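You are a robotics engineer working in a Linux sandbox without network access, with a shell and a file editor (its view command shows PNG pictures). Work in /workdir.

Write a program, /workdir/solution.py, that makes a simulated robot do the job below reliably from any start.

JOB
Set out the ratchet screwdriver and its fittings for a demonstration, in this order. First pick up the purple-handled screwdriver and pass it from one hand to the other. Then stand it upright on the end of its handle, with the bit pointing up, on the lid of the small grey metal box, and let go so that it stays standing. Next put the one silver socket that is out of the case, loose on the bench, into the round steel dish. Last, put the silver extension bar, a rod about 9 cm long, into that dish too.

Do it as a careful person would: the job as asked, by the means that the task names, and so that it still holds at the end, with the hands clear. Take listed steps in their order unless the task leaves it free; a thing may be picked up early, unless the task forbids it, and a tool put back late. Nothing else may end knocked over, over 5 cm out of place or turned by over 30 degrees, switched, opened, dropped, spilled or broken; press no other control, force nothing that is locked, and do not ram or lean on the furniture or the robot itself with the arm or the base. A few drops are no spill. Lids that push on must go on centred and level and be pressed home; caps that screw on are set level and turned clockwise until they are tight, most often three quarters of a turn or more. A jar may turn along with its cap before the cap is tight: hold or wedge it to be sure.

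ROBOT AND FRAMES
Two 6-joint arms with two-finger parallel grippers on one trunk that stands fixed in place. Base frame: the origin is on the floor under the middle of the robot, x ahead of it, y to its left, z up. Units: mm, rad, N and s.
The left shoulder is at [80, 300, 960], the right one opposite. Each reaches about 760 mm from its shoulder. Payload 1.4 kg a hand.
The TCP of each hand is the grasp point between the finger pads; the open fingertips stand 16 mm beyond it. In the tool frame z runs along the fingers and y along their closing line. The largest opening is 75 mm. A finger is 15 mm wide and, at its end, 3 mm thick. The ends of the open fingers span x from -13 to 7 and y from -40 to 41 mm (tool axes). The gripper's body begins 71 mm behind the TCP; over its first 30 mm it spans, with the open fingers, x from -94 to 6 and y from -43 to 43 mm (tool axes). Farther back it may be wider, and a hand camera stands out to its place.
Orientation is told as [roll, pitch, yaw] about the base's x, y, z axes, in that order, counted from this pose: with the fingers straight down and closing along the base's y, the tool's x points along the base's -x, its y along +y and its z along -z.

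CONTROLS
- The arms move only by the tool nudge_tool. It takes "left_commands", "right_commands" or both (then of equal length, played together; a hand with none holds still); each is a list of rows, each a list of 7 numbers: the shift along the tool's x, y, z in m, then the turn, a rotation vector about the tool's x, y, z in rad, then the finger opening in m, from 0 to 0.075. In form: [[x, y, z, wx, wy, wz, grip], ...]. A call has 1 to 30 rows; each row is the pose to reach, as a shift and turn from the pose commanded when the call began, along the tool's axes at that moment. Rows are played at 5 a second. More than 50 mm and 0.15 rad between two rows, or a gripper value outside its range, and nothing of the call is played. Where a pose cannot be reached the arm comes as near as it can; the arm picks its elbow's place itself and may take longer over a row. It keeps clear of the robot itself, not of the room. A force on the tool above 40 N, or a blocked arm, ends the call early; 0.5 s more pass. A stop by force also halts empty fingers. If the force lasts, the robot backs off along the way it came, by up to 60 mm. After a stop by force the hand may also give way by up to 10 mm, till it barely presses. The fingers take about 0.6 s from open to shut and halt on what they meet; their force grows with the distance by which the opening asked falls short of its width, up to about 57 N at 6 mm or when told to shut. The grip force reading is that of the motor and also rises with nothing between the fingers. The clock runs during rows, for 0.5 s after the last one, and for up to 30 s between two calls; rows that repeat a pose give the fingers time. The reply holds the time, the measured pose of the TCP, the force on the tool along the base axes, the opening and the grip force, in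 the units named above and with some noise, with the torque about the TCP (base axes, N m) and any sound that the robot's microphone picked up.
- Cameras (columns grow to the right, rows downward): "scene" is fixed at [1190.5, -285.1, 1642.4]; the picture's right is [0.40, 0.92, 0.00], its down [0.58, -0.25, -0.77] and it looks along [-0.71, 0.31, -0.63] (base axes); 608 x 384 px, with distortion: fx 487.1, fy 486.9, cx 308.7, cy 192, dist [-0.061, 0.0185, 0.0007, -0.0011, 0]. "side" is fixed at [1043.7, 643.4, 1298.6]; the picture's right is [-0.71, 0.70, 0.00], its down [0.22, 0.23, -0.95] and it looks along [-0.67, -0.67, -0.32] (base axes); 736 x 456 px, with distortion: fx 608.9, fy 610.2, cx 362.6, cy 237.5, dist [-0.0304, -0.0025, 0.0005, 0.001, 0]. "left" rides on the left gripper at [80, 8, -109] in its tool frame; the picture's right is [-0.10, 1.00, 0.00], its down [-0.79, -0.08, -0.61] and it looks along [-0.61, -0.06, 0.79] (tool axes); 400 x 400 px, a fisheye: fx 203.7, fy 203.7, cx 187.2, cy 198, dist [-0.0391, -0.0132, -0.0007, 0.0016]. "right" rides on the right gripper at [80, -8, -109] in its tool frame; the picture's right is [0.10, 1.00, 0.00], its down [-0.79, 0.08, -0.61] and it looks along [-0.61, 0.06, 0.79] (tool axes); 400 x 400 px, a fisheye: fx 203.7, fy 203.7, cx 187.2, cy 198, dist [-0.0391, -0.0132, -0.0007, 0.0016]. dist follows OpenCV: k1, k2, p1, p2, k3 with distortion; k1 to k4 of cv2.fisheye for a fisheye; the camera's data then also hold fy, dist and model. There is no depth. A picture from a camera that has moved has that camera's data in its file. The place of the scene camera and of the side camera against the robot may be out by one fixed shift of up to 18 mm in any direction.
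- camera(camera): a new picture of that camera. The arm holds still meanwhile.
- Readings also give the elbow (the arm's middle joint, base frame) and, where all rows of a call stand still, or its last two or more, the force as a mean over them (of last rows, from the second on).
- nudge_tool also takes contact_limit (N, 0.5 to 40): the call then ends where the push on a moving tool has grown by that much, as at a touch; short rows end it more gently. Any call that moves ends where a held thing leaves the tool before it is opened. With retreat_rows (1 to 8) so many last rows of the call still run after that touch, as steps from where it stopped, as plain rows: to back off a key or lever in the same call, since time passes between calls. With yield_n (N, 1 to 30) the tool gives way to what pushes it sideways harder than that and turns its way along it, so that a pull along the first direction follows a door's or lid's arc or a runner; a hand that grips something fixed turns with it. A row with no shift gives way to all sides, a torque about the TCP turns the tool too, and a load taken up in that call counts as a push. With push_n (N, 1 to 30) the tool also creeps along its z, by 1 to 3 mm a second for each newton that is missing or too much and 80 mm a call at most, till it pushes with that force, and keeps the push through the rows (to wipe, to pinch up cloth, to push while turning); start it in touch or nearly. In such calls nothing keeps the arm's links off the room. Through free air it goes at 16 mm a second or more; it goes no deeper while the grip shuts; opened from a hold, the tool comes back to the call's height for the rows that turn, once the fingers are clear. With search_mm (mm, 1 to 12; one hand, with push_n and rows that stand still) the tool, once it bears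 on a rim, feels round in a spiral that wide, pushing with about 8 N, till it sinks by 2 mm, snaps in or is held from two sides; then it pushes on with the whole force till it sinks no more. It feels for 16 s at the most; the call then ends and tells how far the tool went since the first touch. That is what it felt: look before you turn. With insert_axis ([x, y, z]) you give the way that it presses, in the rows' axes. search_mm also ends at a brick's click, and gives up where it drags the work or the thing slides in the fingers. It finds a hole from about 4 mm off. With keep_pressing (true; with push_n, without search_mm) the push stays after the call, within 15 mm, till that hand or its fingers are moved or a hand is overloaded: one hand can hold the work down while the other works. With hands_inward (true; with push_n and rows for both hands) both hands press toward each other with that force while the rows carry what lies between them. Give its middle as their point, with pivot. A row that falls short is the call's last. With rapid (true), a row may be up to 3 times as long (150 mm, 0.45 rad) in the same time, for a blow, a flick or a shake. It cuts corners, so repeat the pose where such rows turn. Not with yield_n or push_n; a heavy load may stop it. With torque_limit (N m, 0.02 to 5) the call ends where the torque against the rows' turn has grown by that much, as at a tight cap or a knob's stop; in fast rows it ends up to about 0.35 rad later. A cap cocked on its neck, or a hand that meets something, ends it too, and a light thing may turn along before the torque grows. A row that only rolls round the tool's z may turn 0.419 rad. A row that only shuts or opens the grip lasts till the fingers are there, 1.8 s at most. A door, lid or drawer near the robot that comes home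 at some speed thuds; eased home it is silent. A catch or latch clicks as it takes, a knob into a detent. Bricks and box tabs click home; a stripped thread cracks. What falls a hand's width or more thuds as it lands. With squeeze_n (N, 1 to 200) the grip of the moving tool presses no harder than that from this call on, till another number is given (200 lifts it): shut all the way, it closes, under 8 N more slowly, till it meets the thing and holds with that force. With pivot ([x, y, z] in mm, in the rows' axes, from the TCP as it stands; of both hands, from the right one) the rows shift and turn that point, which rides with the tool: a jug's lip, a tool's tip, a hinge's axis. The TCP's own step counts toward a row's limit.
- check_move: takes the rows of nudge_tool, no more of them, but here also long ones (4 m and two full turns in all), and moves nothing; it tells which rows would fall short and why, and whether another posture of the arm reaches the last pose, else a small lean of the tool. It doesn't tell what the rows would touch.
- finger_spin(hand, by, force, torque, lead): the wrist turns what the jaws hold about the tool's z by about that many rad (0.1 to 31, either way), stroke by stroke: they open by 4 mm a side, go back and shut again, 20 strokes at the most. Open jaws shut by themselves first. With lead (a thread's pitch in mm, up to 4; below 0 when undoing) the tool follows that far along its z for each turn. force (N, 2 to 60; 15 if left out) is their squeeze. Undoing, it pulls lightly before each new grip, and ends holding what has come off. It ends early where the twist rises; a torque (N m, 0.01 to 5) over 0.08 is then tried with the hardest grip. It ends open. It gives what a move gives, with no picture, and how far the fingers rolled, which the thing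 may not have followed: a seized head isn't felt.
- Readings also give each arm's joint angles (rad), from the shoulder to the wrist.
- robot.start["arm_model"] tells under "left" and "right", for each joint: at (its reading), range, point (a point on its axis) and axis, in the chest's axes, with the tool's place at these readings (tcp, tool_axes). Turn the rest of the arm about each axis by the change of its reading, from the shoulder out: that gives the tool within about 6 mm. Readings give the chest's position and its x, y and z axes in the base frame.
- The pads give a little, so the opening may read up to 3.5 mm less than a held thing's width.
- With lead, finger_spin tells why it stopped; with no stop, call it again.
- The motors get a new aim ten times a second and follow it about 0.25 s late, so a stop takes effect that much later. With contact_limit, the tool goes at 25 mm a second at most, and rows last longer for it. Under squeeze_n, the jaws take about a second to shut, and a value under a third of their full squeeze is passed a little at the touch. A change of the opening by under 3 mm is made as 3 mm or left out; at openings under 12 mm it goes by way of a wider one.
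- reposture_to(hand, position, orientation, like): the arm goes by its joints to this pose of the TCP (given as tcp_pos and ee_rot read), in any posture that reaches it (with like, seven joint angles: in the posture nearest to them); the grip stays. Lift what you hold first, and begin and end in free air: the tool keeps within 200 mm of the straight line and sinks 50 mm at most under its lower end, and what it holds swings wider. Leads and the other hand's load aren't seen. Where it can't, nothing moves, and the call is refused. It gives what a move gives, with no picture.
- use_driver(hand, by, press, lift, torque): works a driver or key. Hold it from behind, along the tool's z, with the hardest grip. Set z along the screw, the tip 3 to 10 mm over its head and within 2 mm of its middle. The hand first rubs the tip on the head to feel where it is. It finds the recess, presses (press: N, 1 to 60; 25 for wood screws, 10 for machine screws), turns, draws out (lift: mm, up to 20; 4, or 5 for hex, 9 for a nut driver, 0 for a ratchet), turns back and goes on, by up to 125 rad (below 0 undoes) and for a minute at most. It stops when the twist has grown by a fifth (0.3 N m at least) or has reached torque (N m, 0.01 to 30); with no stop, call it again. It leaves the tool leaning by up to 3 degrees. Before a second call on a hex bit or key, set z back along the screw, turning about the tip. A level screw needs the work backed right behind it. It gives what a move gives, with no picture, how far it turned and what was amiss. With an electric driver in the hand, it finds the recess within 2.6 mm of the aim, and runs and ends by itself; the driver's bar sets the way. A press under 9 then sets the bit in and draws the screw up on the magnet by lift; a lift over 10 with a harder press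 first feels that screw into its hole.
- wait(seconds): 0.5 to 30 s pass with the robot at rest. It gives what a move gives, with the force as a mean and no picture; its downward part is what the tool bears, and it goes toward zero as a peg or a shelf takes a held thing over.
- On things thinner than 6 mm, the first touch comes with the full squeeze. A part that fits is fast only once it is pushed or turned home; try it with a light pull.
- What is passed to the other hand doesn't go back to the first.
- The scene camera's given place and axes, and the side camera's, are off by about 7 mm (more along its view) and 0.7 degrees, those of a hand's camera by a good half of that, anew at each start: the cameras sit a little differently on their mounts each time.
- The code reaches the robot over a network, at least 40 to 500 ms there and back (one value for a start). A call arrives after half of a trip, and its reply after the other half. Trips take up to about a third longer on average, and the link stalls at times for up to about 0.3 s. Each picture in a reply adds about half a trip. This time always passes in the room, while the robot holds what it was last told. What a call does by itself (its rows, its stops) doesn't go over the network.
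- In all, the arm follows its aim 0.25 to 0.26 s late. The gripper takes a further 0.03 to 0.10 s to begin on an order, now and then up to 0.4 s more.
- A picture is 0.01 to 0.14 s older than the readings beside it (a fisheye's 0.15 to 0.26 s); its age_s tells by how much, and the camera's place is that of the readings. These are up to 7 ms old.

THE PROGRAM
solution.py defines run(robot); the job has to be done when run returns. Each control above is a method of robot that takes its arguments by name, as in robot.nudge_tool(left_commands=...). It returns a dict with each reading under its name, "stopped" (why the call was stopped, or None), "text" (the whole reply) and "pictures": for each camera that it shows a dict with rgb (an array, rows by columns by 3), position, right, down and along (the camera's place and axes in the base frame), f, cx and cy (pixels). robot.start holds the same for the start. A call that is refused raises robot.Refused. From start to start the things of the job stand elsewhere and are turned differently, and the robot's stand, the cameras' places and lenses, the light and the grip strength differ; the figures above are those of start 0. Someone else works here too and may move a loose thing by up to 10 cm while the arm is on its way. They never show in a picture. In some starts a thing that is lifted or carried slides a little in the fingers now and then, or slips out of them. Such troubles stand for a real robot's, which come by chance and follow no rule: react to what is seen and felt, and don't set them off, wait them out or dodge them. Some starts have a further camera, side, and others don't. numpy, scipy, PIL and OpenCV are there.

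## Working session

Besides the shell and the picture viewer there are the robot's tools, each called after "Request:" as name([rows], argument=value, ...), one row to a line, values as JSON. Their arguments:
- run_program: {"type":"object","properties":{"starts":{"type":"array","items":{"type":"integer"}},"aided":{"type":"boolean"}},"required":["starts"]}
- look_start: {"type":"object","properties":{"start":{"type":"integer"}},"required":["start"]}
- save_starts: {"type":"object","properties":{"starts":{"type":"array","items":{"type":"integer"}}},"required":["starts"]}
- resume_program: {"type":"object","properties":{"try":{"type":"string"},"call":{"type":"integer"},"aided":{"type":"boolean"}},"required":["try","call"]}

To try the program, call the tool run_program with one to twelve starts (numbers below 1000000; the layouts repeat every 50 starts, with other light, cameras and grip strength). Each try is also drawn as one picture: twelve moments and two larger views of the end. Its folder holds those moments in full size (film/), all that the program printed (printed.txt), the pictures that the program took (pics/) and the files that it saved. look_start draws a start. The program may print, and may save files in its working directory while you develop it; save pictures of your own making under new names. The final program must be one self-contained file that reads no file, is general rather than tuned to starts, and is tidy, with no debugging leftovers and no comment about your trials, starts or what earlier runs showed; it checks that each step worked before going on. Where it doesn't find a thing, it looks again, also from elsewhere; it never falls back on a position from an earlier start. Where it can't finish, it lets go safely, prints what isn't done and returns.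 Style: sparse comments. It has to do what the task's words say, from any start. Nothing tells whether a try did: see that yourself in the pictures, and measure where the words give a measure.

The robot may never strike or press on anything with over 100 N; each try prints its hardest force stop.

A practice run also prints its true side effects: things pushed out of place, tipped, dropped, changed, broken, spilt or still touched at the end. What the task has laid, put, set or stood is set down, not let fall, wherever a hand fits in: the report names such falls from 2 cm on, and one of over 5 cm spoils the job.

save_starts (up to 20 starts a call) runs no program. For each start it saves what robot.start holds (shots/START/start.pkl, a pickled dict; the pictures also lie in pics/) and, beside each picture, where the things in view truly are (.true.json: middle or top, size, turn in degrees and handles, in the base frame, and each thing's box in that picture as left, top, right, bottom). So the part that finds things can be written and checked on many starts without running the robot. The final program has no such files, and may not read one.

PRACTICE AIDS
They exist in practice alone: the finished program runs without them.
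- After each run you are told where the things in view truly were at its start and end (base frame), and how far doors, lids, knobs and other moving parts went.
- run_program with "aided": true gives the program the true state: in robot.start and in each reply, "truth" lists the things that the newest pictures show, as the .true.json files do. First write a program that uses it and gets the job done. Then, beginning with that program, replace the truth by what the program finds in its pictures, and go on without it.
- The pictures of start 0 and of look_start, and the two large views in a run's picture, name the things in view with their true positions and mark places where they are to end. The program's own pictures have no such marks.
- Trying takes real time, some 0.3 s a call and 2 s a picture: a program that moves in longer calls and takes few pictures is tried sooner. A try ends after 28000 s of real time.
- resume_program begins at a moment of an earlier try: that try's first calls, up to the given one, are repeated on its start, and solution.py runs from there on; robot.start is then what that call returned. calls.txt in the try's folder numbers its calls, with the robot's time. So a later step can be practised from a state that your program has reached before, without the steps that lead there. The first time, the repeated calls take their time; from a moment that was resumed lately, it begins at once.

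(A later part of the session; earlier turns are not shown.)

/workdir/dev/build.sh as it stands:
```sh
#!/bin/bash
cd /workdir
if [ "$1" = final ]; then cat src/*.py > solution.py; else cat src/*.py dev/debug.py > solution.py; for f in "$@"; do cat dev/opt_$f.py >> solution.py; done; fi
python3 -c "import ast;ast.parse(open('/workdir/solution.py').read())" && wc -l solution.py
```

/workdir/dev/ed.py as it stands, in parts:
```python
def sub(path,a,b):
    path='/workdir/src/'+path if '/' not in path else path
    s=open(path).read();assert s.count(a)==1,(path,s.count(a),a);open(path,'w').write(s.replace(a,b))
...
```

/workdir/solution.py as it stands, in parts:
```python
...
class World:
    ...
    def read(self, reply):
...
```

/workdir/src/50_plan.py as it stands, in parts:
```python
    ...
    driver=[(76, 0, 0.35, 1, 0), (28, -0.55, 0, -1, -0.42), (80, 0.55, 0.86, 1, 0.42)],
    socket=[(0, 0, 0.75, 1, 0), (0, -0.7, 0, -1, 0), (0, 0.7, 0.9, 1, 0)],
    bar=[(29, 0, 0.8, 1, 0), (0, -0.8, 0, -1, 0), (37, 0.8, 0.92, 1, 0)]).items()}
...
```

```bash
cd /workdir && cat src/70_job.py
```

```text
# ---------------------------------------------------------------- the job

PARK = {hand: facing([330, 330 * SIDE[hand], 1090], -0.35 * SIDE[hand], 0.6) for hand in HANDS}
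SURVEY = [(470, 150), (620, 130), (470, 400), (650, 350), (480, -30), (400, 560)]
GENTLY = 2


class Job(Rig):
    def __init__(self, robot):
        super().__init__(robot)
        self.use = None  # what the thing in hand is grasped for
        self.passed = False
        self.spots = None
        self.moved, self.missing = set(), set()  # things just seen at a new place, or not found at theirs
        self.before, self.delivered = {}, set()  # how the dish looked before a thing was picked; things let go in it
        self.misses = dict.fromkeys(OUTLINES, 0)
        for camera, picture in robot.start['pictures'].items():
            self.look(camera, OUTLINES if camera in self.fixed else (), OUTLINES, picture)

    def begin(self):
        for hand in HANDS:
            tool = self.world.tool(hand)
            self.slide(hand, shifted(tool, [-8, 0, max(1015 - tool[2, 3], 0)]), 25)
        self.take_stock()
        self.know(*OUTLINES)

    def take_stock(self):
        for hand in HANDS:
            self.park(hand)
        for camera in self.fixed:
            self.look(camera, OUTLINES, OUTLINES)
        for hand in HANDS:
            self.look(hand, OUTLINES, OUTLINES, afresh=True)

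    def park(self, hand):
        if apart_by(self.world.tool(hand), PARK[hand]) > 25:
            self.travel(hand, PARK[hand])
        if hand in self.upset:
            self.realign(hand)

    def glance(self, name, cameras):
        return any([name in self.look(camera, {'box', 'dish', name}, {name}) for camera in cameras])

    def peer(self, hand, target, name):
        """Take a close look at a place, and tell whether the thing is seen."""
        tool, cost = plan_view(self.world, hand, target, bearing(hand, target), 260, 0.8)
        if cost >= 100:
            return False
        self.travel(hand, tool)
        seen = name in self.look(hand, OUTLINES, {name})
        self.park(hand)
        return seen

    def find(self, name):
        """Look for a thing from afar, then from one place over the bench after another."""
        world = self.world
        moved, self.moved = self.moved, set()
        if name in moved or self.glance(name, self.fixed):
            return
        free = [hand for hand in HANDS if not world.held_by(hand)]
        for hand in free:
            self.park(hand)
        if self.glance(name, free + self.fixed):
            return
        if any(self.peer(hand, np.array([x, y * SIDE[hand], BENCH]), name) for x, y in SURVEY for hand in free):
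            return
        world.blanks[name].clear()
        if not self.glance(name, free + self.fixed) and name not in world.things:
            raise Trouble(f'the {name} is not to be found')

    def know(self, *names):
        for name in names:
            if name not in self.world.things:
                self.find(name)

    def recall(self, name):
        """Check on a thing that a hand may well be hiding."""
        self.glance(name, self.fixed)
        self.know(name)

    def miss(self, name, what):
        self.misses[name] += 1
        self.missing.add(name)
        self.world.blanks[name].append(self.world.thing(name)[:2, 3])
        raise Trouble(what)

    def confirm(self, name, *groups):
        """Make sure that a thing is where it was, with one group of cameras after another; tell all that was seen."""
        world = self.world
        before, seen = world.thing(name), set()
        for group in groups:
            if name not in seen:
                seen = seen.union(*(self.look(camera, OUTLINES, {name}) for camera in group))
        if name not in seen and self.misses[name] < 3:
            self.miss(name, f'the {name} is not seen where it was')
        after = world.thing(name)
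        if np.linalg.norm(after[:3, 3] - before[:3, 3]) > 18 or abs(after[:3, 2] @ before[:3, 2]) < 0.96:
            self.moved = {name}
            raise Trouble(f'the {name} is seen to lie elsewhere')
        return seen

    def feasible(self, plan, what):
        """The plan's choice; without one, the thing in hand is to be laid down and taken anew."""
        choice, cost = plan
        if cost >= 100:
            self.use = None
            raise Trouble(f'there is no room to {what}')
        return choice

    def pick(self, hand, name, use):
        world = self.world
        self.park(OTHER[hand])
        self.clasp(hand, OPENING.get(use, OPENING[name]))
        choice = self.feasible(plan_grasp(world, hand, name, use), f'take the {name}')
        axis = world.thing(name)[:3, 2]

        def hold(height):
            T = world.thing(name)
            return backed(grasp(name, T, choice * [1, 1, 1, T[:3, 2] @ axis, 1]), height)

        self.travel(hand, hold(60), name)
        self.confirm(name, [hand], self.fixed if self.misses[name] > 1 else ())
        self.slide(hand, hold(42))
        for height, within in ((25, 6), (10, 4)):
            self.lower(hand, hold(height), within)
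            self.confirm(name, [hand], self.fixed, [OTHER[hand]])
        self.lower(hand, hold(0))
        self.seize(hand, name, use)
        self.slide(hand, backed(world.tool(hand), 60), within=8)
        self.feel(hand, name)

    def seize(self, hand, name, use):
        self.clasp(hand, 0)
        if not WIDTHS[name][0] < self.world.opening[hand] < WIDTHS[name][1]:
            self.clasp(hand, self.gape[hand])
            self.miss(name, f'the {hand} hand has missed the {name}')
        self.world.grip(name, hand)
        self.delivered.discard(name)
        self.use = use

    def feel(self, hand, name):
        """See how the thing sits in the fingers now."""
        self.world.loosen(name, 3, 5)
        return name in self.look(hand, OUTLINES)

    def release(self, hand, name, opening, rest):
        self.world.put(name, rest, doubt(3, 3))
        self.clasp(hand, opening)

    def relay(self, hand, name, taker, use):
        """Lay the thing down where the taker can get at it."""
        world = self.world
        self.park(OTHER[hand])
        choice = self.feasible(plan_relay(world, hand, name, taker, use), f'lay the {name} down')
        self.travel(hand, backed(on_bench(world, name, choice)[0], 60))
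        self.feel(hand, name)
        tool, rest = on_bench(world, name, choice)
        self.lower(hand, backed(tool, 20), 6)
        self.lower(hand, tool)
        self.release(hand, name, OPENING[name], rest)
        self.slide(hand, backed(world.tool(hand), 60))
        self.look(hand, OUTLINES, {name})

    def hand_over(self):
        world = self.world
        self.park(TAKER)
        self.clasp(TAKER, WIDE)
        offer = self.feasible(plan_offer(world), 'offer the screwdriver')
        self.travel(GIVER, offer)
        self.slide(GIVER, offer, within=4)
        self.feel(GIVER, 'driver')

        def hold(back):
            choice = self.feasible(plan_take(world), 'take over the screwdriver')
            return second_hold(world, world.tool(GIVER), choice) @ pose(-back * Z)

        self.travel(TAKER, hold(80), 'driver')
        for back, step, within in ((40, 12, 2.5), (0, 12, 2.5), (0, 6, 1.5)):
            if 'driver' not in self.look(TAKER, OUTLINES) and back:
                raise Trouble('the second hand does not see the screwdriver')
            self.slide(TAKER, hold(back), step, within)
        self.seize(TAKER, 'driver', 'stand')
        self.clasp(GIVER, 46)
        self.passed = True
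        self.slide(GIVER, world.tool(GIVER) @ pose(-80 * Z))
        self.clasp(GIVER, WIDE)
        self.slide(TAKER, shifted(world.tool(TAKER), 15 * Z), within=6)
        self.feel(TAKER, 'driver')

    def watch_driver(self):
        """Make sure of how the screwdriver sits in the taker's fingers, or else have it taken anew."""
        self.world.loosen('driver', 2, 3)
        if not any('driver' in self.look(camera, OUTLINES) for camera in (GIVER, TAKER, *self.fixed)):
            self.use = None
            raise Trouble('the screwdriver is not seen in the fingers')

    def stand(self):
        world, self.passed = self.world, True
        self.park(GIVER)
        self.recall('box')
        spot, yaw = self.feasible(plan_stand(world, self.spots), 'stand the screwdriver')

        def upright(height):
            return plumb(world, lid_point(world, spot) + height * Z, yaw)

        self.travel(TAKER, upright(45), 'box')
        self.slide(TAKER, upright(35), within=4)
        self.feel(TAKER, 'driver')
        for angle, height in ((1.0, 20), (2.1, 10), (1.57, 4)):
            tool, cost = plan_view(world, GIVER, lid_point(world, spot) + 90 * Z, yaw + angle, 240, 0.3)
            if cost < 100:
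                self.travel(GIVER, tool)
            if 'driver' not in self.confirm('box', [GIVER], self.fixed, [TAKER]):
                self.watch_driver()
            self.slide(TAKER, upright(height), 6, 1.2)
        self.watch_driver()
        for _ in range(4):
            self.slide(TAKER, upright(3), 3, 0.8)
            self.slide(TAKER, upright(-1), 1.5)
            self.slide(TAKER, plumb(world, world.thing('driver')[:3, 3], yaw), 2, 0.7, 3)
            if self.poised():
                self.unload(TAKER, 'driver')
                if self.poised():
                    return self.let_stand()
        raise Trouble('the screwdriver does not come to stand upright')

    def poised(self):
        self.look(GIVER, OUTLINES)
        T = self.world.thing('driver')
        return np.hypot(*T[:2, 2]) < np.radians(1.5) and T[2, 3] < LID + 4

    def let_stand(self):
        """Let go gently and draw back, unless the screwdriver has tipped against the hand."""
        world = self.world
        T = world.thing('driver')
        self.clasp(TAKER, 0, GENTLY)
        world.put('driver', pose([*T[:2, 3], LID], aligning(T[:3, 2], Z) @ T[:3, :3]), doubt(3, 3))
        for opening in (world.opening[TAKER] + 6, WIDE):
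            self.clasp(TAKER, opening, GENTLY)
        if 'driver' not in self.look(GIVER, OUTLINES):
            self.catch()
        self.slide(TAKER, withdrawn(world.tool(TAKER)), 8)
        self.check_driver()

    def catch(self):
        """Take hold of the screwdriver again if it looks more like leaning on the hand than like standing."""
        world = self.world
        self.look(TAKER, {'box'})
        if not self.view.usable:
            return
        tipped, lean = copy.deepcopy(world), 0.35 * np.cross(world.tool(TAKER)[:3, 2], Z)
        tipped.put('driver', twisted(world.thing('driver'), np.r_[0, 0, 0, lean]), doubt(3, 3))
        match, tipped = tipped.attempt(self.view, 'driver')
        if match > world.attempt(self.view, 'driver')[0] and tipped.thing('driver')[2, 2] < 0.98:
            world.put('driver', tipped.thing('driver'), doubt(3, 3))
            self.seize(TAKER, 'driver', None)
            self.slide(TAKER, shifted(world.tool(TAKER), 30 * Z))
            raise Trouble('the screwdriver has tipped against the hand')

    def check_driver(self):
        self.clear()
        self.know('box')
        if not self.glance('driver', [*HANDS, *self.fixed]):
            self.world.forget('driver')

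    def standing(self):
        world = self.world
        if not self.passed or 'driver' in world.holder or 'driver' not in world.things:
            return False
        T = world.thing('driver')
        return T[2, 2] > 0.98 and distance('box', world.thing('box'), T[:3, 3] - 15 * Z) < 0

    def set_driver(self):
        world = self.world
        self.know('box')
        self.spots = self.spots or plan_spots(world)
        for _ in range(10):
            hand, use = (TAKER, 'stand') if self.passed else (GIVER, 'offer')
            if 'driver' not in world.holder:
                self.find('driver')
                if self.standing():
                    return
                if plan_grasp(alone(world, hand), hand, 'driver', use)[1] >= 100:
                    use = None
                    if not self.passed and plan_grasp(alone(world, hand), hand, 'driver')[1] >= 100:
                        hand = TAKER
                self.pick(hand, 'driver', use)
            elif self.use == 'offer':
                self.hand_over()
            elif self.use == 'stand':
                self.stand()
                if self.standing():
                    return
            else:
                self.relay(world.holder['driver'], 'driver', hand, use)
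        raise Trouble('the screwdriver cannot be taken the right way')

    def deliver(self, hand, name):
        world = self.world
        self.park(OTHER[hand])
        self.recall('dish')
        choice = self.feasible(plan_release(world, hand, name), 'reach the dish')
        self.travel(hand, backed(over_dish(world, name, choice)[0], 50), 'dish')
        world.loosen(name, 3, 5)
        self.confirm('dish', [*self.fixed, OTHER[hand], hand])
        choice = self.feasible(plan_release(world, hand, name), 'reach the dish')
        self.travel(hand, backed(over_dish(world, name, choice)[0], 30), 'dish')
        self.slide(hand, backed(over_dish(world, name, choice)[0], 18), 10, 4)
        self.look(hand, OUTLINES)
        self.lower(hand, over_dish(world, name, choice)[0])
        rest = world.thing(name)
        if cdist(apply(rest, np.vstack(skin(name)))[:, :2], world.thing('dish')[None, :2, 3]).max() > 72:
            raise Trouble(f'the {name} is not within the rim of the dish')
        rest[2, 3] = DISH_FLOOR + RESTS[name]
        self.release(hand, name, LETTING_GO[name], rest)
        self.delivered.add(name)
        self.slide(hand, backed(world.tool(hand), 60), 10)

    def dish_pictures(self):
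        """The detail inside the dish for each camera that sees it, with the hands parked."""
        for hand in HANDS:
            self.park(hand)
        for cameras in (self.fixed, HANDS):
            pictures = {camera: (self.view.detail(self.world.thing('dish')), self.world.thing('dish'))
                        for camera in cameras if 'dish' in self.look(camera, {'box', 'dish'})}
            if pictures:
                break
        return pictures

    def stowed(self, name):
        """Whether a thing that has left the hand is in the dish: new detail shows there, and it lies nowhere else."""
        delivered, before = name in self.delivered, self.before.get(name)
        if before is None or (name in self.world.things and not delivered):
            return False
        after = self.dish_pictures()
        new = any(novelty(*before[camera], *after[camera]) > 0.03 for camera in after if camera in before)
        return (new and delivered) or (not self.glance(name, [*self.fixed, *HANDS]) and (new or delivered))

    def stow(self, name):
        world = self.world
        self.know('dish')
        for _ in range(8):
            hand = world.holder.get(name)
            if hand and self.use == 'dish':
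                self.deliver(hand, name)
            elif hand:
                self.relay(hand, name, OTHER[hand], None)
            elif self.stowed(name):
                return
            else:
                if name not in self.before:
                    self.before[name] = self.dish_pictures()
                self.find(name)
                _, hand, direct = plan_stow(world, name)
                for viewer in HANDS:
                    if not hand and self.peer(viewer, world.thing(name)[:3, 3], name):
                        _, hand, direct = plan_stow(world, name)
                if not hand:
                    self.miss(name, f'neither hand can get at the {name}')
                self.pick(hand, name, 'dish' if direct else None)
        raise Trouble(f'the {name} does not get into the dish')

    def clear(self):
        """Draw the empty hands back from whatever they are at, and park them."""
        world = self.world
        for hand in HANDS:
            tool = world.tool(hand)
            if world.held_by(hand) or apart_by(tool, PARK[hand]) < 25:
                continue
            self.clasp(hand, self.gape[hand])
            ways = [backed(tool, 55), withdrawn(tool), tool @ pose(-70 * Z)]
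            paths = [twisted(tool, np.linspace(0, twist_to(tool, way), 4)[1:, None]) for way in ways]
            costs = [sum(strain(world, hand, [T], world.opening[hand])[0] for T in path) for path in paths]
            if min(costs) < 1000:
                self.slide(hand, ways[np.argmin(costs)])
        for hand in HANDS:
            if not world.held_by(hand):
                self.park(hand)

    def finish(self):
        """Check with the hands clear that the screwdriver still stands."""
        self.check_driver()
        if not self.standing():
            self.set_driver()
            self.clear()

    def abandon(self):
        for name, hand in list(self.world.holder.items()):
            self.relay(hand, name, hand, None)
        self.clear()

    def regroup(self, thoroughly):
        """After trouble: get the hands clear, give up what was believed in vain, and look again."""
        world = self.world
        self.clear()
        self.glance('dish', self.fixed)
        while self.missing:
            name = self.missing.pop()
            if name not in world.holder:
                world.forget(name)
        if thoroughly and not world.holder:
            self.take_stock()

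    def persist(self, step, *arguments):
        """Try a step until it works, and tell whether it did."""
        for attempt in range(12):
            try:
                if attempt:
                    self.regroup(attempt % 4 == 3)
                step(*arguments)
                return True
            except (Trouble, self.robot.Refused) as trouble:
                print(f'Trouble: {trouble}.')
        return False


def novelty(old, dish_then, new, dish_now):
    """How strongly some patch differs between two pictures of the inside of the dish, if that has stayed in place."""
    if np.linalg.norm(dish_now[:3, 3] - dish_then[:3, 3]) > 10:
        return 0.0
    near = np.ones((3, 3))
    excess = np.maximum(new - cv2.dilate(old, near), cv2.erode(old, near) - new)
    return cv2.GaussianBlur(excess.clip(0), (0, 0), 3).max()


def run(robot):
    job = Job(robot)
    steps = [('finding the things', job.begin),
             ('passing the screwdriver and standing it on the box', job.set_driver),
             ('putting the socket in the dish', job.stow, 'socket'),
             ('putting the extension bar in the dish', job.stow, 'bar'),
             ('leaving the screwdriver standing with the hands clear', job.finish)]
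    while steps and job.persist(*steps[0][1:]):
        steps.pop(0)
    if steps:
        job.persist(job.abandon)
        print('Not done: ' + '; '.join(step[0] for step in steps) + '.')
    else:
        print('Done.')
```

```bash
cd /workdir && python3 - <<'E'
exec(open('dev/ed.py').read())
sub('src/50_plan.py',"socket=[(0, 0, 0.75, 1, 0), (0, -0.7, 0, -1, 0), (0, 0.7, 0.9, 1, 0)]","socket=[(0, 0, 0.75, 1, 0), (0, -1.57, 0, -1, 0), (0, 1.57, 0.9, 1, 0)]")
E
grep -n "socket=\[(0, 0, 0.75" src/50_plan.py; dev/build.sh final; awk 'length>120' solution.py; python3 -m pyflakes solution.py 2>&1 | head; python3 - <<'E'
import ast,re,collections
src=open('/workdir/solution.py').read()
t=ast.parse(src)
names=collections.Counter(re.findall(r'[A-Za-z_][A-Za-z_0-9]*',src))
for n in ast.walk(t):
    if isinstance(n,(ast.FunctionDef,ast.ClassDef)) and names[n.name]<2: print('unused def',n.name)
    if isinstance(n,ast.Name) and isinstance(n.ctx,ast.Store) and names[n.id]<2: print('unused name',n.id)
E
grep -n "truth\|open(\|pickle\|debug" solution.py
```

```text
14:    socket=[(0, 0, 0.75, 1, 0), (0, -1.57, 0, -1, 0), (0, 1.57, 0.9, 1, 0)],
1708 solution.py
python3.13: No module named pyflakes
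```

Request:
run_program(starts=[262,263])

```text
start 262: the program ran to its end; ended at 318 s after 172 calls; force stops 0; side effects: none; picture: runs/046_start262/film.png
truly, at the start (base frame, mm): ratchet screwdriver middle [452.0, -250.0, 916.0], turned -90.0 degrees; box cover plate middle [480.0, 250.0, 941.0], turned -90.0 degrees; thirteen millimetre socket middle [446.0, -52.0, 912.0], turned 119.0 degrees; steel parts dish middle [802.0, 221.0, 921.0], turned 22.0 degrees; extension bar middle [624.0, 31.0, 906.0], turned -90.0 degrees; die-cast box middle [480.0, 250.0, 920.0], turned -90.0 degrees; ratchet collar middle [513.0, -250.0, 917.0], turned to -0.0 degrees (shut -24.0, open 24.0); magnetic bit holder middle [560.0, -250.0, 919.0], turned to -0.0 degrees (shut 0.0, open 360.0); cross-head bit middle [606.0, -250.0, 920.0], turned -90.0 degrees
truly, at the end (base frame, mm): ratchet screwdriver middle [473.0, 223.0, 997.0], turned -6.0 degrees; box cover plate middle [480.0, 250.0, 941.0], turned -90.0 degrees; thirteen millimetre socket middle [762.0, 226.0, 926.0], turned 147.0 degrees; steel parts dish middle [802.0, 221.0, 921.0], turned 22.0 degrees; extension bar middle [807.0, 214.0, 920.0], turned 151.0 degrees; magnetic bit holder middle [473.0, 223.0, 1105.0], turned to -0.0 degrees (shut 0.0, open 360.0); ratchet collar middle [473.0, 223.0, 1057.0], turned to -0.0 degrees (shut -24.0, open 24.0); die-cast box middle [480.0, 250.0, 920.0], turned -90.0 degrees
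truly, parts that move: ratchet collar turns from -24 (shut) to 24 (open) degrees: -0 at the start, -0 to -0 on the way, -0 at the end; magnetic bit holder turns from 0 (shut) to 360 (open) degrees: -0 at the start, -0 to -0 on the way, -0 at the end; clear bit cover turns from 0 (shut) to 200 (open) degrees: 200 at the start, 200 to 200 on the way, 200 at the end; purple case lid turns from 0 (shut) to 191 (open) degrees: 190.6 at the start, 190.6 to 190.6 on the way, 190.6 at the end
Trouble: the socket is seen to lie elsewhere.
Done.

start 263: the program ran to its end; ended at 339 s after 186 calls; force stops 0; side effects: none; picture: runs/046_start263/film.png
truly, at the start (base frame, mm): ratchet screwdriver middle [452.0, -400.0, 916.0], turned -90.0 degrees; box cover plate middle [480.0, 100.0, 941.0], turned -90.0 degrees; thirteen millimetre socket middle [501.0, -161.0, 912.0], turned 84.0 degrees; steel parts dish middle [733.0, 40.0, 921.0], turned 111.0 degrees; extension bar middle [624.0, -119.0, 906.0], turned -90.0 degrees; front cover screw middle [452.0, 148.0, 941.0], turned -90.0 degrees; die-cast box middle [480.0, 100.0, 920.0], turned -90.0 degrees; ratchet collar middle [513.0, -400.0, 917.0], turned to -0.0 degrees (shut -24.0, open 24.0); magnetic bit holder middle [560.0, -400.0, 919.0], turned to -0.0 degrees (shut 0.0, open 360.0); back cover screw middle [508.0, 52.0, 941.0], turned -90.0 degrees; cross-head bit middle [606.0, -400.0, 920.0], turned -90.0 degrees
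truly, at the end (base frame, mm): ratchet screwdriver middle [482.0, 97.0, 997.0], turned -2.0 degrees; box cover plate middle [480.0, 100.0, 941.0], turned -90.0 degrees; thirteen millimetre socket middle [719.0, 69.0, 926.0], turned 98.0 degrees; steel parts dish middle [733.0, 40.0, 921.0], turned 110.0 degrees; extension bar middle [722.0, 21.0, 920.0], turned -122.0 degrees; magnetic bit holder middle [482.0, 97.0, 1105.0], turned to -0.0 degrees (shut 0.0, open 360.0); ratchet collar middle [482.0, 97.0, 1057.0], turned to -0.0 degrees (shut -24.0, open 24.0); cross-head bit middle [482.0, 97.0, 1151.0], turned -2.0 degrees; die-cast box middle [480.0, 100.0, 920.0], turned -90.0 degrees; back cover screw middle [508.0, 52.0, 941.0], turned -90.0 degrees
truly, parts that move: ratchet collar turns from -24 (shut) to 24 (open) degrees: -0 at the start, -0 to -0 on the way, -0 at the end; magnetic bit holder turns from 0 (shut) to 360 (open) degrees: -0 at the start, -0 to -0 on the way, -0 at the end; clear bit cover turns from 0 (shut) to 200 (open) degrees: 200 at the start, 200 to 200 on the way, 200 at the end; purple case lid turns from 0 (shut) to 191 (open) degrees: 190.6 at the start, 190.6 to 190.6 on the way, 190.6 at the end
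Done.
```

Request:
run_program(starts=[30,31,32,33,34,35,36,37,38,39])

```text
start 30: the program ran to its end; ended at 317 s after 160 calls; force stops 0; side effects: none; picture: runs/047_start30/film.png
truly, at the start (base frame, mm): ratchet screwdriver middle [452.0, -250.0, 916.0], turned -90.0 degrees; box cover plate middle [480.0, 250.0, 941.0], turned -90.0 degrees; thirteen millimetre socket middle [595.0, 68.0, 912.0], turned -164.0 degrees; steel parts dish middle [690.0, 213.0, 921.0], turned 23.0 degrees; extension bar middle [624.0, 31.0, 906.0], turned -90.0 degrees; front cover screw middle [452.0, 298.0, 941.0], turned -90.0 degrees; die-cast box middle [480.0, 250.0, 920.0], turned -90.0 degrees; ratchet collar middle [513.0, -250.0, 917.0], turned to -0.0 degrees (shut -24.0, open 24.0); back cover screw middle [508.0, 202.0, 941.0], turned -90.0 degrees; magnetic bit holder middle [560.0, -250.0, 919.0], turned to -0.0 degrees (shut 0.0, open 360.0); cross-head bit middle [606.0, -250.0, 920.0], turned -90.0 degrees
truly, at the end (base frame, mm): ratchet screwdriver middle [480.0, 249.0, 997.0], turned 0.0 degrees; box cover plate middle [480.0, 250.0, 941.0], turned -90.0 degrees; thirteen millimetre socket middle [660.0, 238.0, 926.0], turned -108.0 degrees; steel parts dish middle [690.0, 213.0, 921.0], turned 23.0 degrees; extension bar middle [692.0, 200.0, 920.0], turned -63.0 degrees; magnetic bit holder middle [480.0, 248.0, 1105.0], turned to -0.0 degrees (shut 0.0, open 360.0); ratchet collar middle [480.0, 248.0, 1057.0], turned to -0.0 degrees (shut -24.0, open 24.0); cross-head bit middle [480.0, 248.0, 1151.0], turned 0.0 degrees; front cover screw middle [452.0, 298.0, 941.0], turned -90.0 degrees; die-cast box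 middle [480.0, 250.0, 920.0], turned -90.0 degrees; back cover screw middle [508.0, 202.0, 941.0], turned -90.0 degrees
truly, parts that move: ratchet collar turns from -24 (shut) to 24 (open) degrees: -0 at the start, -0 to -0 on the way, -0 at the end; magnetic bit holder turns from 0 (shut) to 360 (open) degrees: -0 at the start, -0 to -0 on the way, -0 at the end; clear bit cover turns from 0 (shut) to 200 (open) degrees: 200 at the start, 200 to 200 on the way, 200 at the end; purple case lid turns from 0 (shut) to 191 (open) degrees: 190.6 at the start, 190.6 to 190.6 on the way, 190.6 at the end
Done.

start 31: the program ran to its end; ended at 375 s after 184 calls; force stops 0; side effects: none; picture: runs/047_start31/film.png
truly, at the start (base frame, mm): ratchet screwdriver middle [452.0, -300.0, 916.0], turned -90.0 degrees; box cover plate middle [480.0, 200.0, 941.0], turned -90.0 degrees; thirteen millimetre socket middle [501.0, -72.0, 912.0], turned 117.0 degrees; steel parts dish middle [616.0, 171.0, 921.0], turned 1.0 degrees; extension bar middle [624.0, -19.0, 906.0], turned -90.0 degrees; die-cast box middle [480.0, 200.0, 920.0], turned -90.0 degrees; ratchet collar middle [513.0, -300.0, 917.0], turned to -0.0 degrees (shut -24.0, open 24.0); back cover screw middle [508.0, 152.0, 941.0], turned -90.0 degrees; magnetic bit holder middle [560.0, -300.0, 919.0], turned to -0.0 degrees (shut 0.0, open 360.0); cross-head bit middle [606.0, -300.0, 920.0], turned -90.0 degrees
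truly, at the end (base frame, mm): ratchet screwdriver middle [482.0, 200.0, 997.0], turned -4.0 degrees; box cover plate middle [480.0, 200.0, 941.0], turned -90.0 degrees; thirteen millimetre socket middle [616.0, 213.0, 926.0], turned 118.0 degrees; steel parts dish middle [616.0, 171.0, 921.0], turned 1.0 degrees; extension bar middle [631.0, 165.0, 920.0], turned -76.0 degrees; magnetic bit holder middle [482.0, 200.0, 1105.0], turned to 0.0 degrees (shut 0.0, open 360.0); ratchet collar middle [482.0, 200.0, 1057.0], turned to 0.0 degrees (shut -24.0, open 24.0); cross-head bit middle [482.0, 200.0, 1151.0], turned -4.0 degrees; die-cast box middle [480.0, 200.0, 920.0], turned -90.0 degrees; back cover screw middle [508.0, 152.0, 941.0], turned -90.0 degrees
truly, parts that move: ratchet collar turns from -24 (shut) to 24 (open) degrees: -0 at the start, -0 to -0 on the way, 0 at the end; magnetic bit holder turns from 0 (shut) to 360 (open) degrees: -0 at the start, -0 to -0 on the way, 0 at the end; clear bit cover turns from 0 (shut) to 200 (open) degrees: 200 at the start, 200 to 200 on the way, 200 at the end; purple case lid turns from 0 (shut) to 191 (open) degrees: 190.6 at the start, 190.6 to 190.6 on the way, 190.6 at the end
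Trouble: the socket is seen to lie elsewhere.
Done.

start 32: the program ran to its end; ended at 278 s after 167 calls; force stops 0; side effects: none; picture: runs/047_start32/film.png
truly, at the start (base frame, mm): ratchet screwdriver middle [402.0, -300.0, 916.0], turned -90.0 degrees; box cover plate middle [430.0, 200.0, 941.0], turned -90.0 degrees; thirteen millimetre socket middle [470.0, 47.0, 912.0], turned 4.0 degrees; steel parts dish middle [580.0, 131.0, 921.0], turned -10.0 degrees; extension bar middle [574.0, -19.0, 906.0], turned -90.0 degrees; die-cast box middle [430.0, 200.0, 920.0], turned -90.0 degrees; back cover screw middle [458.0, 152.0, 941.0], turned -90.0 degrees; ratchet collar middle [463.0, -300.0, 917.0], turned to -0.0 degrees (shut -24.0, open 24.0); magnetic bit holder middle [510.0, -300.0, 919.0], turned to -0.0 degrees (shut 0.0, open 360.0); cross-head bit middle [556.0, -300.0, 920.0], turned -90.0 degrees
truly, at the end (base frame, mm): ratchet screwdriver middle [431.0, 199.0, 997.0], turned -19.0 degrees; box cover plate middle [430.0, 200.0, 941.0], turned -90.0 degrees; thirteen millimetre socket middle [581.0, 172.0, 926.0], turned 73.0 degrees; steel parts dish middle [580.0, 131.0, 921.0], turned -10.0 degrees; extension bar middle [575.0, 127.0, 920.0], turned -76.0 degrees; magnetic bit holder middle [431.0, 199.0, 1105.0], turned to -0.0 degrees (shut 0.0, open 360.0); ratchet collar middle [431.0, 199.0, 1057.0], turned to -0.0 degrees (shut -24.0, open 24.0); cross-head bit middle [431.0, 199.0, 1151.0], turned -19.0 degrees; die-cast box middle [430.0, 200.0, 920.0], turned -90.0 degrees; back cover screw middle [458.0, 152.0, 941.0], turned -90.0 degrees
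truly, parts that move: ratchet collar turns from -24 (shut) to 24 (open) degrees: -0 at the start, -0 to -0 on the way, -0 at the end; magnetic bit holder turns from 0 (shut) to 360 (open) degrees: -0 at the start, -0 to -0 on the way, -0 at the end; clear bit cover turns from 0 (shut) to 200 (open) degrees: 200 at the start, 200 to 200 on the way, 200 at the end; purple case lid turns from 0 (shut) to 191 (open) degrees: 190.6 at the start, 190.6 to 190.6 on the way, 190.6 at the end
Done.

start 33: the program ran to its end; ended at 345 s after 231 calls; force stops 0; side effects: none; picture: runs/047_start33/film.png
truly, at the start (base frame, mm): ratchet screwdriver middle [452.0, -400.0, 916.0], turned -90.0 degrees; box cover plate middle [480.0, 100.0, 941.0], turned -90.0 degrees; thirteen millimetre socket middle [517.0, 6.0, 912.0], turned -2.0 degrees; steel parts dish middle [639.0, 13.0, 921.0], turned 12.0 degrees; extension bar middle [624.0, -119.0, 906.0], turned -90.0 degrees; front cover screw middle [452.0, 148.0, 941.0], turned -90.0 degrees; ratchet collar middle [513.0, -400.0, 917.0], turned to -0.0 degrees (shut -24.0, open 24.0); die-cast box middle [480.0, 100.0, 920.0], turned -90.0 degrees; magnetic bit holder middle [560.0, -400.0, 919.0], turned to -0.0 degrees (shut 0.0, open 360.0); back cover screw middle [508.0, 52.0, 941.0], turned -90.0 degrees; cross-head bit middle [606.0, -400.0, 920.0], turned -90.0 degrees
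truly, at the end (base frame, mm): ratchet screwdriver middle [481.0, 99.0, 997.0], turned -29.0 degrees; box cover plate middle [480.0, 100.0, 941.0], turned -90.0 degrees; thirteen millimetre socket middle [609.0, 40.0, 926.0], turned -4.0 degrees; steel parts dish middle [639.0, 13.0, 921.0], turned 12.0 degrees; extension bar middle [640.0, 3.0, 920.0], turned -70.0 degrees; magnetic bit holder middle [481.0, 99.0, 1105.0], turned to 0.0 degrees (shut 0.0, open 360.0); ratchet collar middle [481.0, 99.0, 1057.0], turned to 0.0 degrees (shut -24.0, open 24.0); cross-head bit middle [481.0, 99.0, 1151.0], turned -29.0 degrees; die-cast box middle [480.0, 100.0, 920.0], turned -90.0 degrees
truly, parts that move: ratchet collar turns from -24 (shut) to 24 (open) degrees: -0 at the start, -0 to 0.2 on the way, 0 at the end; magnetic bit holder turns from 0 (shut) to 360 (open) degrees: -0 at the start, -0 to -0 on the way, 0 at the end; clear bit cover turns from 0 (shut) to 200 (open) degrees: 200 at the start, 200 to 200 on the way, 200 at the end
Trouble: the driver has left the right hand.
Trouble: the driver has left the right hand.
Trouble: the driver has left the right hand.
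Done.

start 34: the program ran to its end; ended at 344 s after 173 calls; force stops 0; side effects: none; picture: runs/047_start34/film.png
truly, at the start (base frame, mm): ratchet screwdriver middle [452.0, -300.0, 916.0], turned -90.0 degrees; box cover plate middle [480.0, 200.0, 941.0], turned -90.0 degrees; thirteen millimetre socket middle [432.0, 30.0, 912.0], turned -13.0 degrees; steel parts dish middle [640.0, 124.0, 921.0], turned -98.0 degrees; extension bar middle [624.0, -19.0, 906.0], turned -90.0 degrees; front cover screw middle [452.0, 248.0, 941.0], turned -90.0 degrees; die-cast box middle [480.0, 200.0, 920.0], turned -90.0 degrees; ratchet collar middle [513.0, -300.0, 917.0], turned to -0.0 degrees (shut -24.0, open 24.0); back cover screw middle [508.0, 152.0, 941.0], turned -90.0 degrees; magnetic bit holder middle [560.0, -300.0, 919.0], turned to -0.0 degrees (shut 0.0, open 360.0); cross-head bit middle [606.0, -300.0, 920.0], turned -90.0 degrees
truly, at the end (base frame, mm): ratchet screwdriver middle [484.0, 200.0, 997.0], turned -12.0 degrees; box cover plate middle [480.0, 200.0, 941.0], turned -90.0 degrees; thirteen millimetre socket middle [626.0, 90.0, 926.0], turned 15.0 degrees; steel parts dish middle [640.0, 124.0, 921.0], turned -98.0 degrees; extension bar middle [635.0, 124.0, 920.0], turned -76.0 degrees; magnetic bit holder middle [484.0, 200.0, 1105.0], turned to 0.0 degrees (shut 0.0, open 360.0); ratchet collar middle [484.0, 200.0, 1057.0], turned to 0.0 degrees (shut -24.0, open 24.0); cross-head bit middle [484.0, 201.0, 1151.0], turned -12.0 degrees; die-cast box middle [480.0, 200.0, 920.0], turned -90.0 degrees; back cover screw middle [508.0, 152.0, 941.0], turned -90.0 degrees
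truly, parts that move: ratchet collar turns from -24 (shut) to 24 (open) degrees: -0 at the start, -0 to -0 on the way, 0 at the end; magnetic bit holder turns from 0 (shut) to 360 (open) degrees: -0 at the start, -0 to -0 on the way, 0 at the end; clear bit cover turns from 0 (shut) to 200 (open) degrees: 200 at the start, 200 to 200 on the way, 200 at the end; purple case lid turns from 0 (shut) to 191 (open) degrees: 190.6 at the start, 190.6 to 190.6 on the way, 190.6 at the end
Done.

start 35: the program ran to its end; ended at 431 s after 249 calls; force stops 0; side effects: none; picture: runs/047_start35/film.png
truly, at the start (base frame, mm): ratchet screwdriver middle [452.0, -250.0, 916.0], turned -90.0 degrees; box cover plate middle [480.0, 250.0, 941.0], turned -90.0 degrees; thirteen millimetre socket middle [376.0, 140.0, 912.0], turned 50.0 degrees; steel parts dish middle [766.0, 191.0, 921.0], turned -124.0 degrees; extension bar middle [624.0, 31.0, 906.0], turned -90.0 degrees; die-cast box middle [480.0, 250.0, 920.0], turned -90.0 degrees; ratchet collar middle [513.0, -250.0, 917.0], turned to -0.0 degrees (shut -24.0, open 24.0); back cover screw middle [508.0, 202.0, 941.0], turned -90.0 degrees; magnetic bit holder middle [560.0, -250.0, 919.0], turned to -0.0 degrees (shut 0.0, open 360.0); cross-head bit middle [606.0, -250.0, 920.0], turned -90.0 degrees
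truly, at the end (base frame, mm): ratchet screwdriver middle [490.0, 272.0, 997.0], turned 15.0 degrees; box cover plate middle [480.0, 250.0, 941.0], turned -90.0 degrees; thirteen millimetre socket middle [732.0, 181.0, 926.0], turned 83.0 degrees; steel parts dish middle [766.0, 192.0, 921.0], turned -123.0 degrees; extension bar middle [768.0, 205.0, 920.0], turned 66.0 degrees; magnetic bit holder middle [490.0, 272.0, 1105.0], turned to -0.7 degrees (shut 0.0, open 360.0); ratchet collar middle [490.0, 272.0, 1057.0], turned to 0.0 degrees (shut -24.0, open 24.0); cross-head bit middle [490.0, 272.0, 1151.0], turned 14.0 degrees; die-cast box middle [480.0, 250.0, 920.0], turned -90.0 degrees; back cover screw middle [508.0, 202.0, 941.0], turned -90.0 degrees
truly, parts that move: ratchet collar turns from -24 (shut) to 24 (open) degrees: -0 at the start, -0 to -0 on the way, 0 at the end; magnetic bit holder turns from 0 (shut) to 360 (open) degrees: -0 at the start, -0.7 to -0 on the way, -0.7 at the end; clear bit cover turns from 0 (shut) to 200 (open) degrees: 200 at the start, 200 to 200 on the way, 200 at the end; purple case lid turns from 0 (shut) to 191 (open) degrees: 190.6 at the start, 190.6 to 190.6 on the way, 190.6 at the end
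Trouble: the driver has left the right hand.
Trouble: the driver has left the right hand.
Trouble: the driver has left the right hand.
Done.

start 36: the program ran to its end; ended at 289 s after 165 calls; force stops 0; side effects: none; picture: runs/047_start36/film.png
truly, at the start (base frame, mm): ratchet screwdriver middle [402.0, -350.0, 916.0], turned -90.0 degrees; box cover plate middle [430.0, 150.0, 941.0], turned -90.0 degrees; thirteen millimetre socket middle [388.0, -104.0, 912.0], turned 72.0 degrees; steel parts dish middle [649.0, 154.0, 921.0], turned -26.0 degrees; extension bar middle [574.0, -69.0, 906.0], turned -90.0 degrees; die-cast box middle [430.0, 150.0, 920.0], turned -90.0 degrees; ratchet collar middle [463.0, -350.0, 917.0], turned to -0.0 degrees (shut -24.0, open 24.0); magnetic bit holder middle [510.0, -350.0, 919.0], turned to -0.0 degrees (shut 0.0, open 360.0); cross-head bit middle [556.0, -350.0, 920.0], turned -90.0 degrees
truly, at the end (base frame, mm): ratchet screwdriver middle [429.0, 148.0, 997.0], turned -28.0 degrees; box cover plate middle [430.0, 150.0, 941.0], turned -90.0 degrees; thirteen millimetre socket middle [661.0, 192.0, 926.0], turned 112.0 degrees; steel parts dish middle [649.0, 154.0, 921.0], turned -26.0 degrees; extension bar middle [663.0, 147.0, 920.0], turned -102.0 degrees; magnetic bit holder middle [429.0, 148.0, 1105.0], turned to 0.0 degrees (shut 0.0, open 360.0); ratchet collar middle [429.0, 148.0, 1057.0], turned to 0.0 degrees (shut -24.0, open 24.0); cross-head bit middle [429.0, 148.0, 1151.0], turned -28.0 degrees; die-cast box middle [430.0, 150.0, 920.0], turned -90.0 degrees
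truly, parts that move: ratchet collar turns from -24 (shut) to 24 (open) degrees: -0 at the start, -0 to -0 on the way, 0 at the end; magnetic bit holder turns from 0 (shut) to 360 (open) degrees: -0 at the start, -0 to -0 on the way, 0 at the end; clear bit cover turns from 0 (shut) to 200 (open) degrees: 200 at the start, 200 to 200 on the way, 200 at the end; purple case lid turns from 0 (shut) to 191 (open) degrees: 190.6 at the start, 190.6 to 190.6 on the way, 190.6 at the end
Done.

start 37: the program ran to its end; ended at 410 s after 198 calls; force stops 0; side effects: none; picture: runs/047_start37/film.png
truly, at the start (base frame, mm): ratchet screwdriver middle [452.0, -400.0, 916.0], turned -90.0 degrees; box cover plate middle [480.0, 100.0, 941.0], turned -90.0 degrees; thirteen millimetre socket middle [507.0, -17.0, 912.0], turned 21.0 degrees; steel parts dish middle [677.0, 162.0, 921.0], turned 63.0 degrees; extension bar middle [624.0, -119.0, 906.0], turned -90.0 degrees; front cover screw middle [452.0, 148.0, 941.0], turned -90.0 degrees; ratchet collar middle [513.0, -400.0, 917.0], turned to -0.0 degrees (shut -24.0, open 24.0); die-cast box middle [480.0, 100.0, 920.0], turned -90.0 degrees; magnetic bit holder middle [560.0, -400.0, 919.0], turned to -0.0 degrees (shut 0.0, open 360.0); back cover screw middle [508.0, 52.0, 941.0], turned -90.0 degrees; cross-head bit middle [606.0, -400.0, 920.0], turned -90.0 degrees
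truly, at the end (base frame, mm): ratchet screwdriver middle [483.0, 98.0, 997.0], turned 0.0 degrees; box cover plate middle [480.0, 100.0, 941.0], turned -90.0 degrees; thirteen millimetre socket middle [663.0, 125.0, 926.0], turned 30.0 degrees; steel parts dish middle [677.0, 162.0, 921.0], turned 63.0 degrees; extension bar middle [677.0, 176.0, 920.0], turned -95.0 degrees; magnetic bit holder middle [483.0, 98.0, 1105.0], turned to -0.0 degrees (shut 0.0, open 360.0); ratchet collar middle [483.0, 98.0, 1057.0], turned to -0.0 degrees (shut -24.0, open 24.0); cross-head bit middle [483.0, 98.0, 1151.0], turned 0.0 degrees; die-cast box middle [480.0, 100.0, 920.0], turned -90.0 degrees; back cover screw middle [508.0, 52.0, 941.0], turned -90.0 degrees
truly, parts that move: ratchet collar turns from -24 (shut) to 24 (open) degrees: -0 at the start, -0 to -0 on the way, -0 at the end; magnetic bit holder turns from 0 (shut) to 360 (open) degrees: -0 at the start, -0 to -0 on the way, -0 at the end; clear bit cover turns from 0 (shut) to 200 (open) degrees: 200 at the start, 200 to 200 on the way, 200 at the end; purple case lid turns from 0 (shut) to 191 (open) degrees: 190.6 at the start, 190.6 to 190.6 on the way, 190.6 at the end
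Trouble: the socket is seen to lie elsewhere.
Done.

start 38: the program ran to its end; ended at 336 s after 194 calls; force stops 0; side effects: none; picture: runs/047_start38/film.png
truly, at the start (base frame, mm): ratchet screwdriver middle [452.0, -500.0, 916.0], turned -90.0 degrees; box cover plate middle [480.0, 0.0, 941.0], turned -90.0 degrees; thirteen millimetre socket middle [376.0, -121.0, 912.0], turned 93.0 degrees; steel parts dish middle [649.0, 66.0, 921.0], turned 35.0 degrees; extension bar middle [624.0, -219.0, 906.0], turned -90.0 degrees; ratchet collar middle [513.0, -500.0, 917.0], turned to -0.0 degrees (shut -24.0, open 24.0); magnetic bit holder middle [560.0, -500.0, 919.0], turned to -0.0 degrees (shut 0.0, open 360.0); front cover screw middle [452.0, 48.0, 941.0], turned -90.0 degrees; cross-head bit middle [606.0, -500.0, 920.0], turned -90.0 degrees; die-cast box middle [480.0, 0.0, 920.0], turned -90.0 degrees; back cover screw middle [508.0, -48.0, 941.0], turned -90.0 degrees
truly, at the end (base frame, mm): ratchet screwdriver middle [482.0, -4.0, 997.0], turned -1.0 degrees; box cover plate middle [480.0, 0.0, 941.0], turned -90.0 degrees; thirteen millimetre socket middle [632.0, 30.0, 926.0], turned 117.0 degrees; steel parts dish middle [649.0, 66.0, 921.0], turned 35.0 degrees; extension bar middle [638.0, 69.0, 920.0], turned -106.0 degrees; front cover screw middle [452.0, 48.0, 941.0], turned -90.0 degrees; magnetic bit holder middle [482.0, -4.0, 1105.0], turned to -0.0 degrees (shut 0.0, open 360.0); ratchet collar middle [482.0, -4.0, 1057.0], turned to -0.0 degrees (shut -24.0, open 24.0); back cover screw middle [508.0, -48.0, 941.0], turned -90.0 degrees; cross-head bit middle [482.0, -4.0, 1151.0], turned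 -1.0 degrees; die-cast box middle [480.0, 0.0, 920.0], turned -90.0 degrees
truly, parts that move: ratchet collar turns from -24 (shut) to 24 (open) degrees: -0 at the start, -0 to -0 on the way, -0 at the end; magnetic bit holder turns from 0 (shut) to 360 (open) degrees: -0 at the start, -0 to -0 on the way, -0 at the end; clear bit cover turns from 0 (shut) to 200 (open) degrees: 200 at the start, 200 to 200 on the way, 200 at the end; purple case lid turns from 0 (shut) to 191 (open) degrees: 190.6 at the start, 190.6 to 190.6 on the way, 190.6 at the end
Done.

start 39: the program ran to its end; ended at 316 s after 175 calls; force stops 0; side effects: none; picture: runs/047_start39/film.png
truly, at the start (base frame, mm): ratchet screwdriver middle [452.0, -300.0, 916.0], turned -90.0 degrees; box cover plate middle [480.0, 200.0, 941.0], turned -90.0 degrees; thirteen millimetre socket middle [402.0, 74.0, 912.0], turned 61.0 degrees; steel parts dish middle [698.0, 192.0, 921.0], turned 80.0 degrees; extension bar middle [624.0, -19.0, 906.0], turned -90.0 degrees; front cover screw middle [452.0, 248.0, 941.0], turned -90.0 degrees; die-cast box middle [480.0, 200.0, 920.0], turned -90.0 degrees; ratchet collar middle [513.0, -300.0, 917.0], turned to -0.0 degrees (shut -24.0, open 24.0); magnetic bit holder middle [560.0, -300.0, 919.0], turned to -0.0 degrees (shut 0.0, open 360.0); back cover screw middle [508.0, 152.0, 941.0], turned -90.0 degrees; cross-head bit middle [606.0, -300.0, 920.0], turned -90.0 degrees
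truly, at the end (base frame, mm): ratchet screwdriver middle [480.0, 199.0, 997.0], turned -6.0 degrees; box cover plate middle [480.0, 200.0, 941.0], turned -90.0 degrees; thirteen millimetre socket middle [722.0, 226.0, 926.0], turned 71.0 degrees; steel parts dish middle [698.0, 192.0, 921.0], turned 80.0 degrees; extension bar middle [701.0, 204.0, 920.0], turned -121.0 degrees; magnetic bit holder middle [480.0, 199.0, 1105.0], turned to -0.0 degrees (shut 0.0, open 360.0); ratchet collar middle [480.0, 199.0, 1057.0], turned to -0.0 degrees (shut -24.0, open 24.0); cross-head bit middle [480.0, 199.0, 1151.0], turned -6.0 degrees; die-cast box middle [480.0, 200.0, 920.0], turned -90.0 degrees; back cover screw middle [508.0, 152.0, 941.0], turned -90.0 degrees
truly, parts that move: ratchet collar turns from -24 (shut) to 24 (open) degrees: -0 at the start, -0 to -0 on the way, -0 at the end; magnetic bit holder turns from 0 (shut) to 360 (open) degrees: -0 at the start, -0 to -0 on the way, -0 at the end; clear bit cover turns from 0 (shut) to 200 (open) degrees: 200 at the start, 200 to 200 on the way, 200 at the end; purple case lid turns from 0 (shut) to 191 (open) degrees: 190.6 at the start, 190.6 to 190.6 on the way, 190.6 at the end
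Done.
```

```bash
cd /workdir && ls runs/047_start33 && ls runs/047_start33/pics | head -100 | tr '\n' ' ' && echo && cut -c1-220 runs/047_start33/calls.txt | sed -n 1,110p
```

```text
calls.txt
film
film.png
pics
printed.txt
solution.py
000_left.json 000_left.png 000_right.json 000_right.png 000_scene.json 000_scene.png 000_side.json 000_side.png 007_scene.json 007_scene.png 008_side.json 008_side.png 009_left.json 009_left.png 010_right.json 010_right.png 011_scene.json 011_scene.png 012_side.json 012_side.png 016_right.json 016_right.png 019_right.json 019_right.png 022_right.json 022_right.png 028_right.json 028_right.png 038_scene.json 038_scene.png 039_side.json 039_side.png 040_scene.json 040_scene.png 041_side.json 041_side.png 045_right.json 045_right.png 048_right.json 048_right.png 051_right.json 051_right.png 062_scene.json 062_scene.png 063_side.json 063_side.png 064_scene.json 064_scene.png 065_side.json 065_side.png 069_right.json 069_right.png 072_right.json 072_right.png 075_right.json 075_right.png 081_right.json 081_right.png 091_scene.json 091_scene.png 092_side.json 092_side.png 093_scene.json 093_scene.png 094_side.json 094_side.png 095_left.json 095_left.png 096_right.json 096_right.png 097_scene.json 097_scene.png 098_side.json 098_side.png 101_right.json 101_right.png 105_right.json 105_right.png 107_right.json 107_right.png 113_right.json 113_right.png 118_right.json 118_right.png 120_left.json 120_left.png 123_left.json 123_left.png 125_left.json 125_left.png 136_left.json 136_left.png 139_scene.json 139_scene.png 140_side.json 140_side.png 144_left.json 144_left.png 147_right.json 147_right.png 
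1 6.6 s nudge_tool
2 8.8 s nudge_tool
3 11.8 s nudge_tool
4 14.7 s nudge_tool
5 14.8 s camera
6 16.2 s camera
7 17.4 s camera
8 18.5 s camera
9 27.8 s camera
10 28.6 s camera
11 30.9 s nudge_tool
12 34.5 s nudge_tool
13 34.5 s camera
14 36.4 s nudge_tool
15 38.2 s nudge_tool
16 38.2 s camera
17 40.4 s nudge_tool
18 40.5 s camera
19 42.3 s nudge_tool
20 43.8 s nudge_tool
21 45.8 s nudge_tool
22 47.2 s nudge_tool
23 47.2 s camera
24 48.6 s nudge_tool
25 53.4 s nudge_tool
26 55.1 s nudge_tool
27 57.1 s nudge_tool
28 57.9 s reposture_to
29 60.3 s nudge_tool
30 61.0 s reposture_to
31 61.1 s camera
32 61.3 s camera
33 61.5 s camera
34 62.8 s camera
35 64.7 s nudge_tool
36 68.2 s nudge_tool
37 68.3 s camera
38 70.2 s nudge_tool
39 72.0 s nudge_tool
40 72.0 s camera
41 74.2 s nudge_tool
42 74.3 s camera
43 76.1 s nudge_tool
44 77.7 s nudge_tool
45 79.8 s nudge_tool
46 81.4 s nudge_tool
47 83.4 s nudge_tool
48 84.1 s reposture_to
49 86.5 s nudge_tool
50 87.3 s reposture_to
51 87.3 s camera
52 87.5 s camera
53 87.7 s camera
54 88.8 s camera
55 90.7 s nudge_tool
56 94.4 s nudge_tool
57 94.5 s camera
58 96.2 s nudge_tool
59 98.0 s nudge_tool
60 98.0 s camera
61 100.0 s nudge_tool
62 100.1 s camera
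63 101.8 s nudge_tool
64 103.4 s nudge_tool
65 105.4 s nudge_tool
66 106.7 s nudge_tool
67 106.8 s camera
68 108.2 s nudge_tool
69 113.4 s nudge_tool
70 115.0 s nudge_tool
71 117.0 s nudge_tool
72 117.7 s reposture_to
73 120.5 s nudge_tool
74 121.3 s reposture_to
75 121.3 s camera
76 121.5 s camera
77 121.7 s camera
78 123.2 s camera
79 124.2 s camera
80 125.7 s camera
81 128.2 s camera
82 128.6 s camera
83 130.4 s nudge_tool
84 134.4 s nudge_tool
85 134.5 s camera
86 136.3 s nudge_tool
87 138.3 s nudge_tool
88 138.4 s camera
89 140.4 s nudge_tool
90 140.5 s camera
91 142.5 s nudge_tool
92 144.0 s nudge_tool
93 146.0 s nudge_tool
94 147.4 s nudge_tool
95 147.4 s camera
96 148.8 s nudge_tool
97 155.9 s nudge_tool
98 157.0 s nudge_tool
99 157.1 s camera
100 163.3 s nudge_tool
101 163.4 s camera
102 165.8 s nudge_tool
103 165.8 s camera
104 168.2 s nudge_tool
105 168.3 s camera
106 169.9 s nudge_tool
107 171.5 s nudge_tool
108 172.9 s nudge_tool
109 175.0 s nudge_tool
110 176.4 s nudge_tool
```

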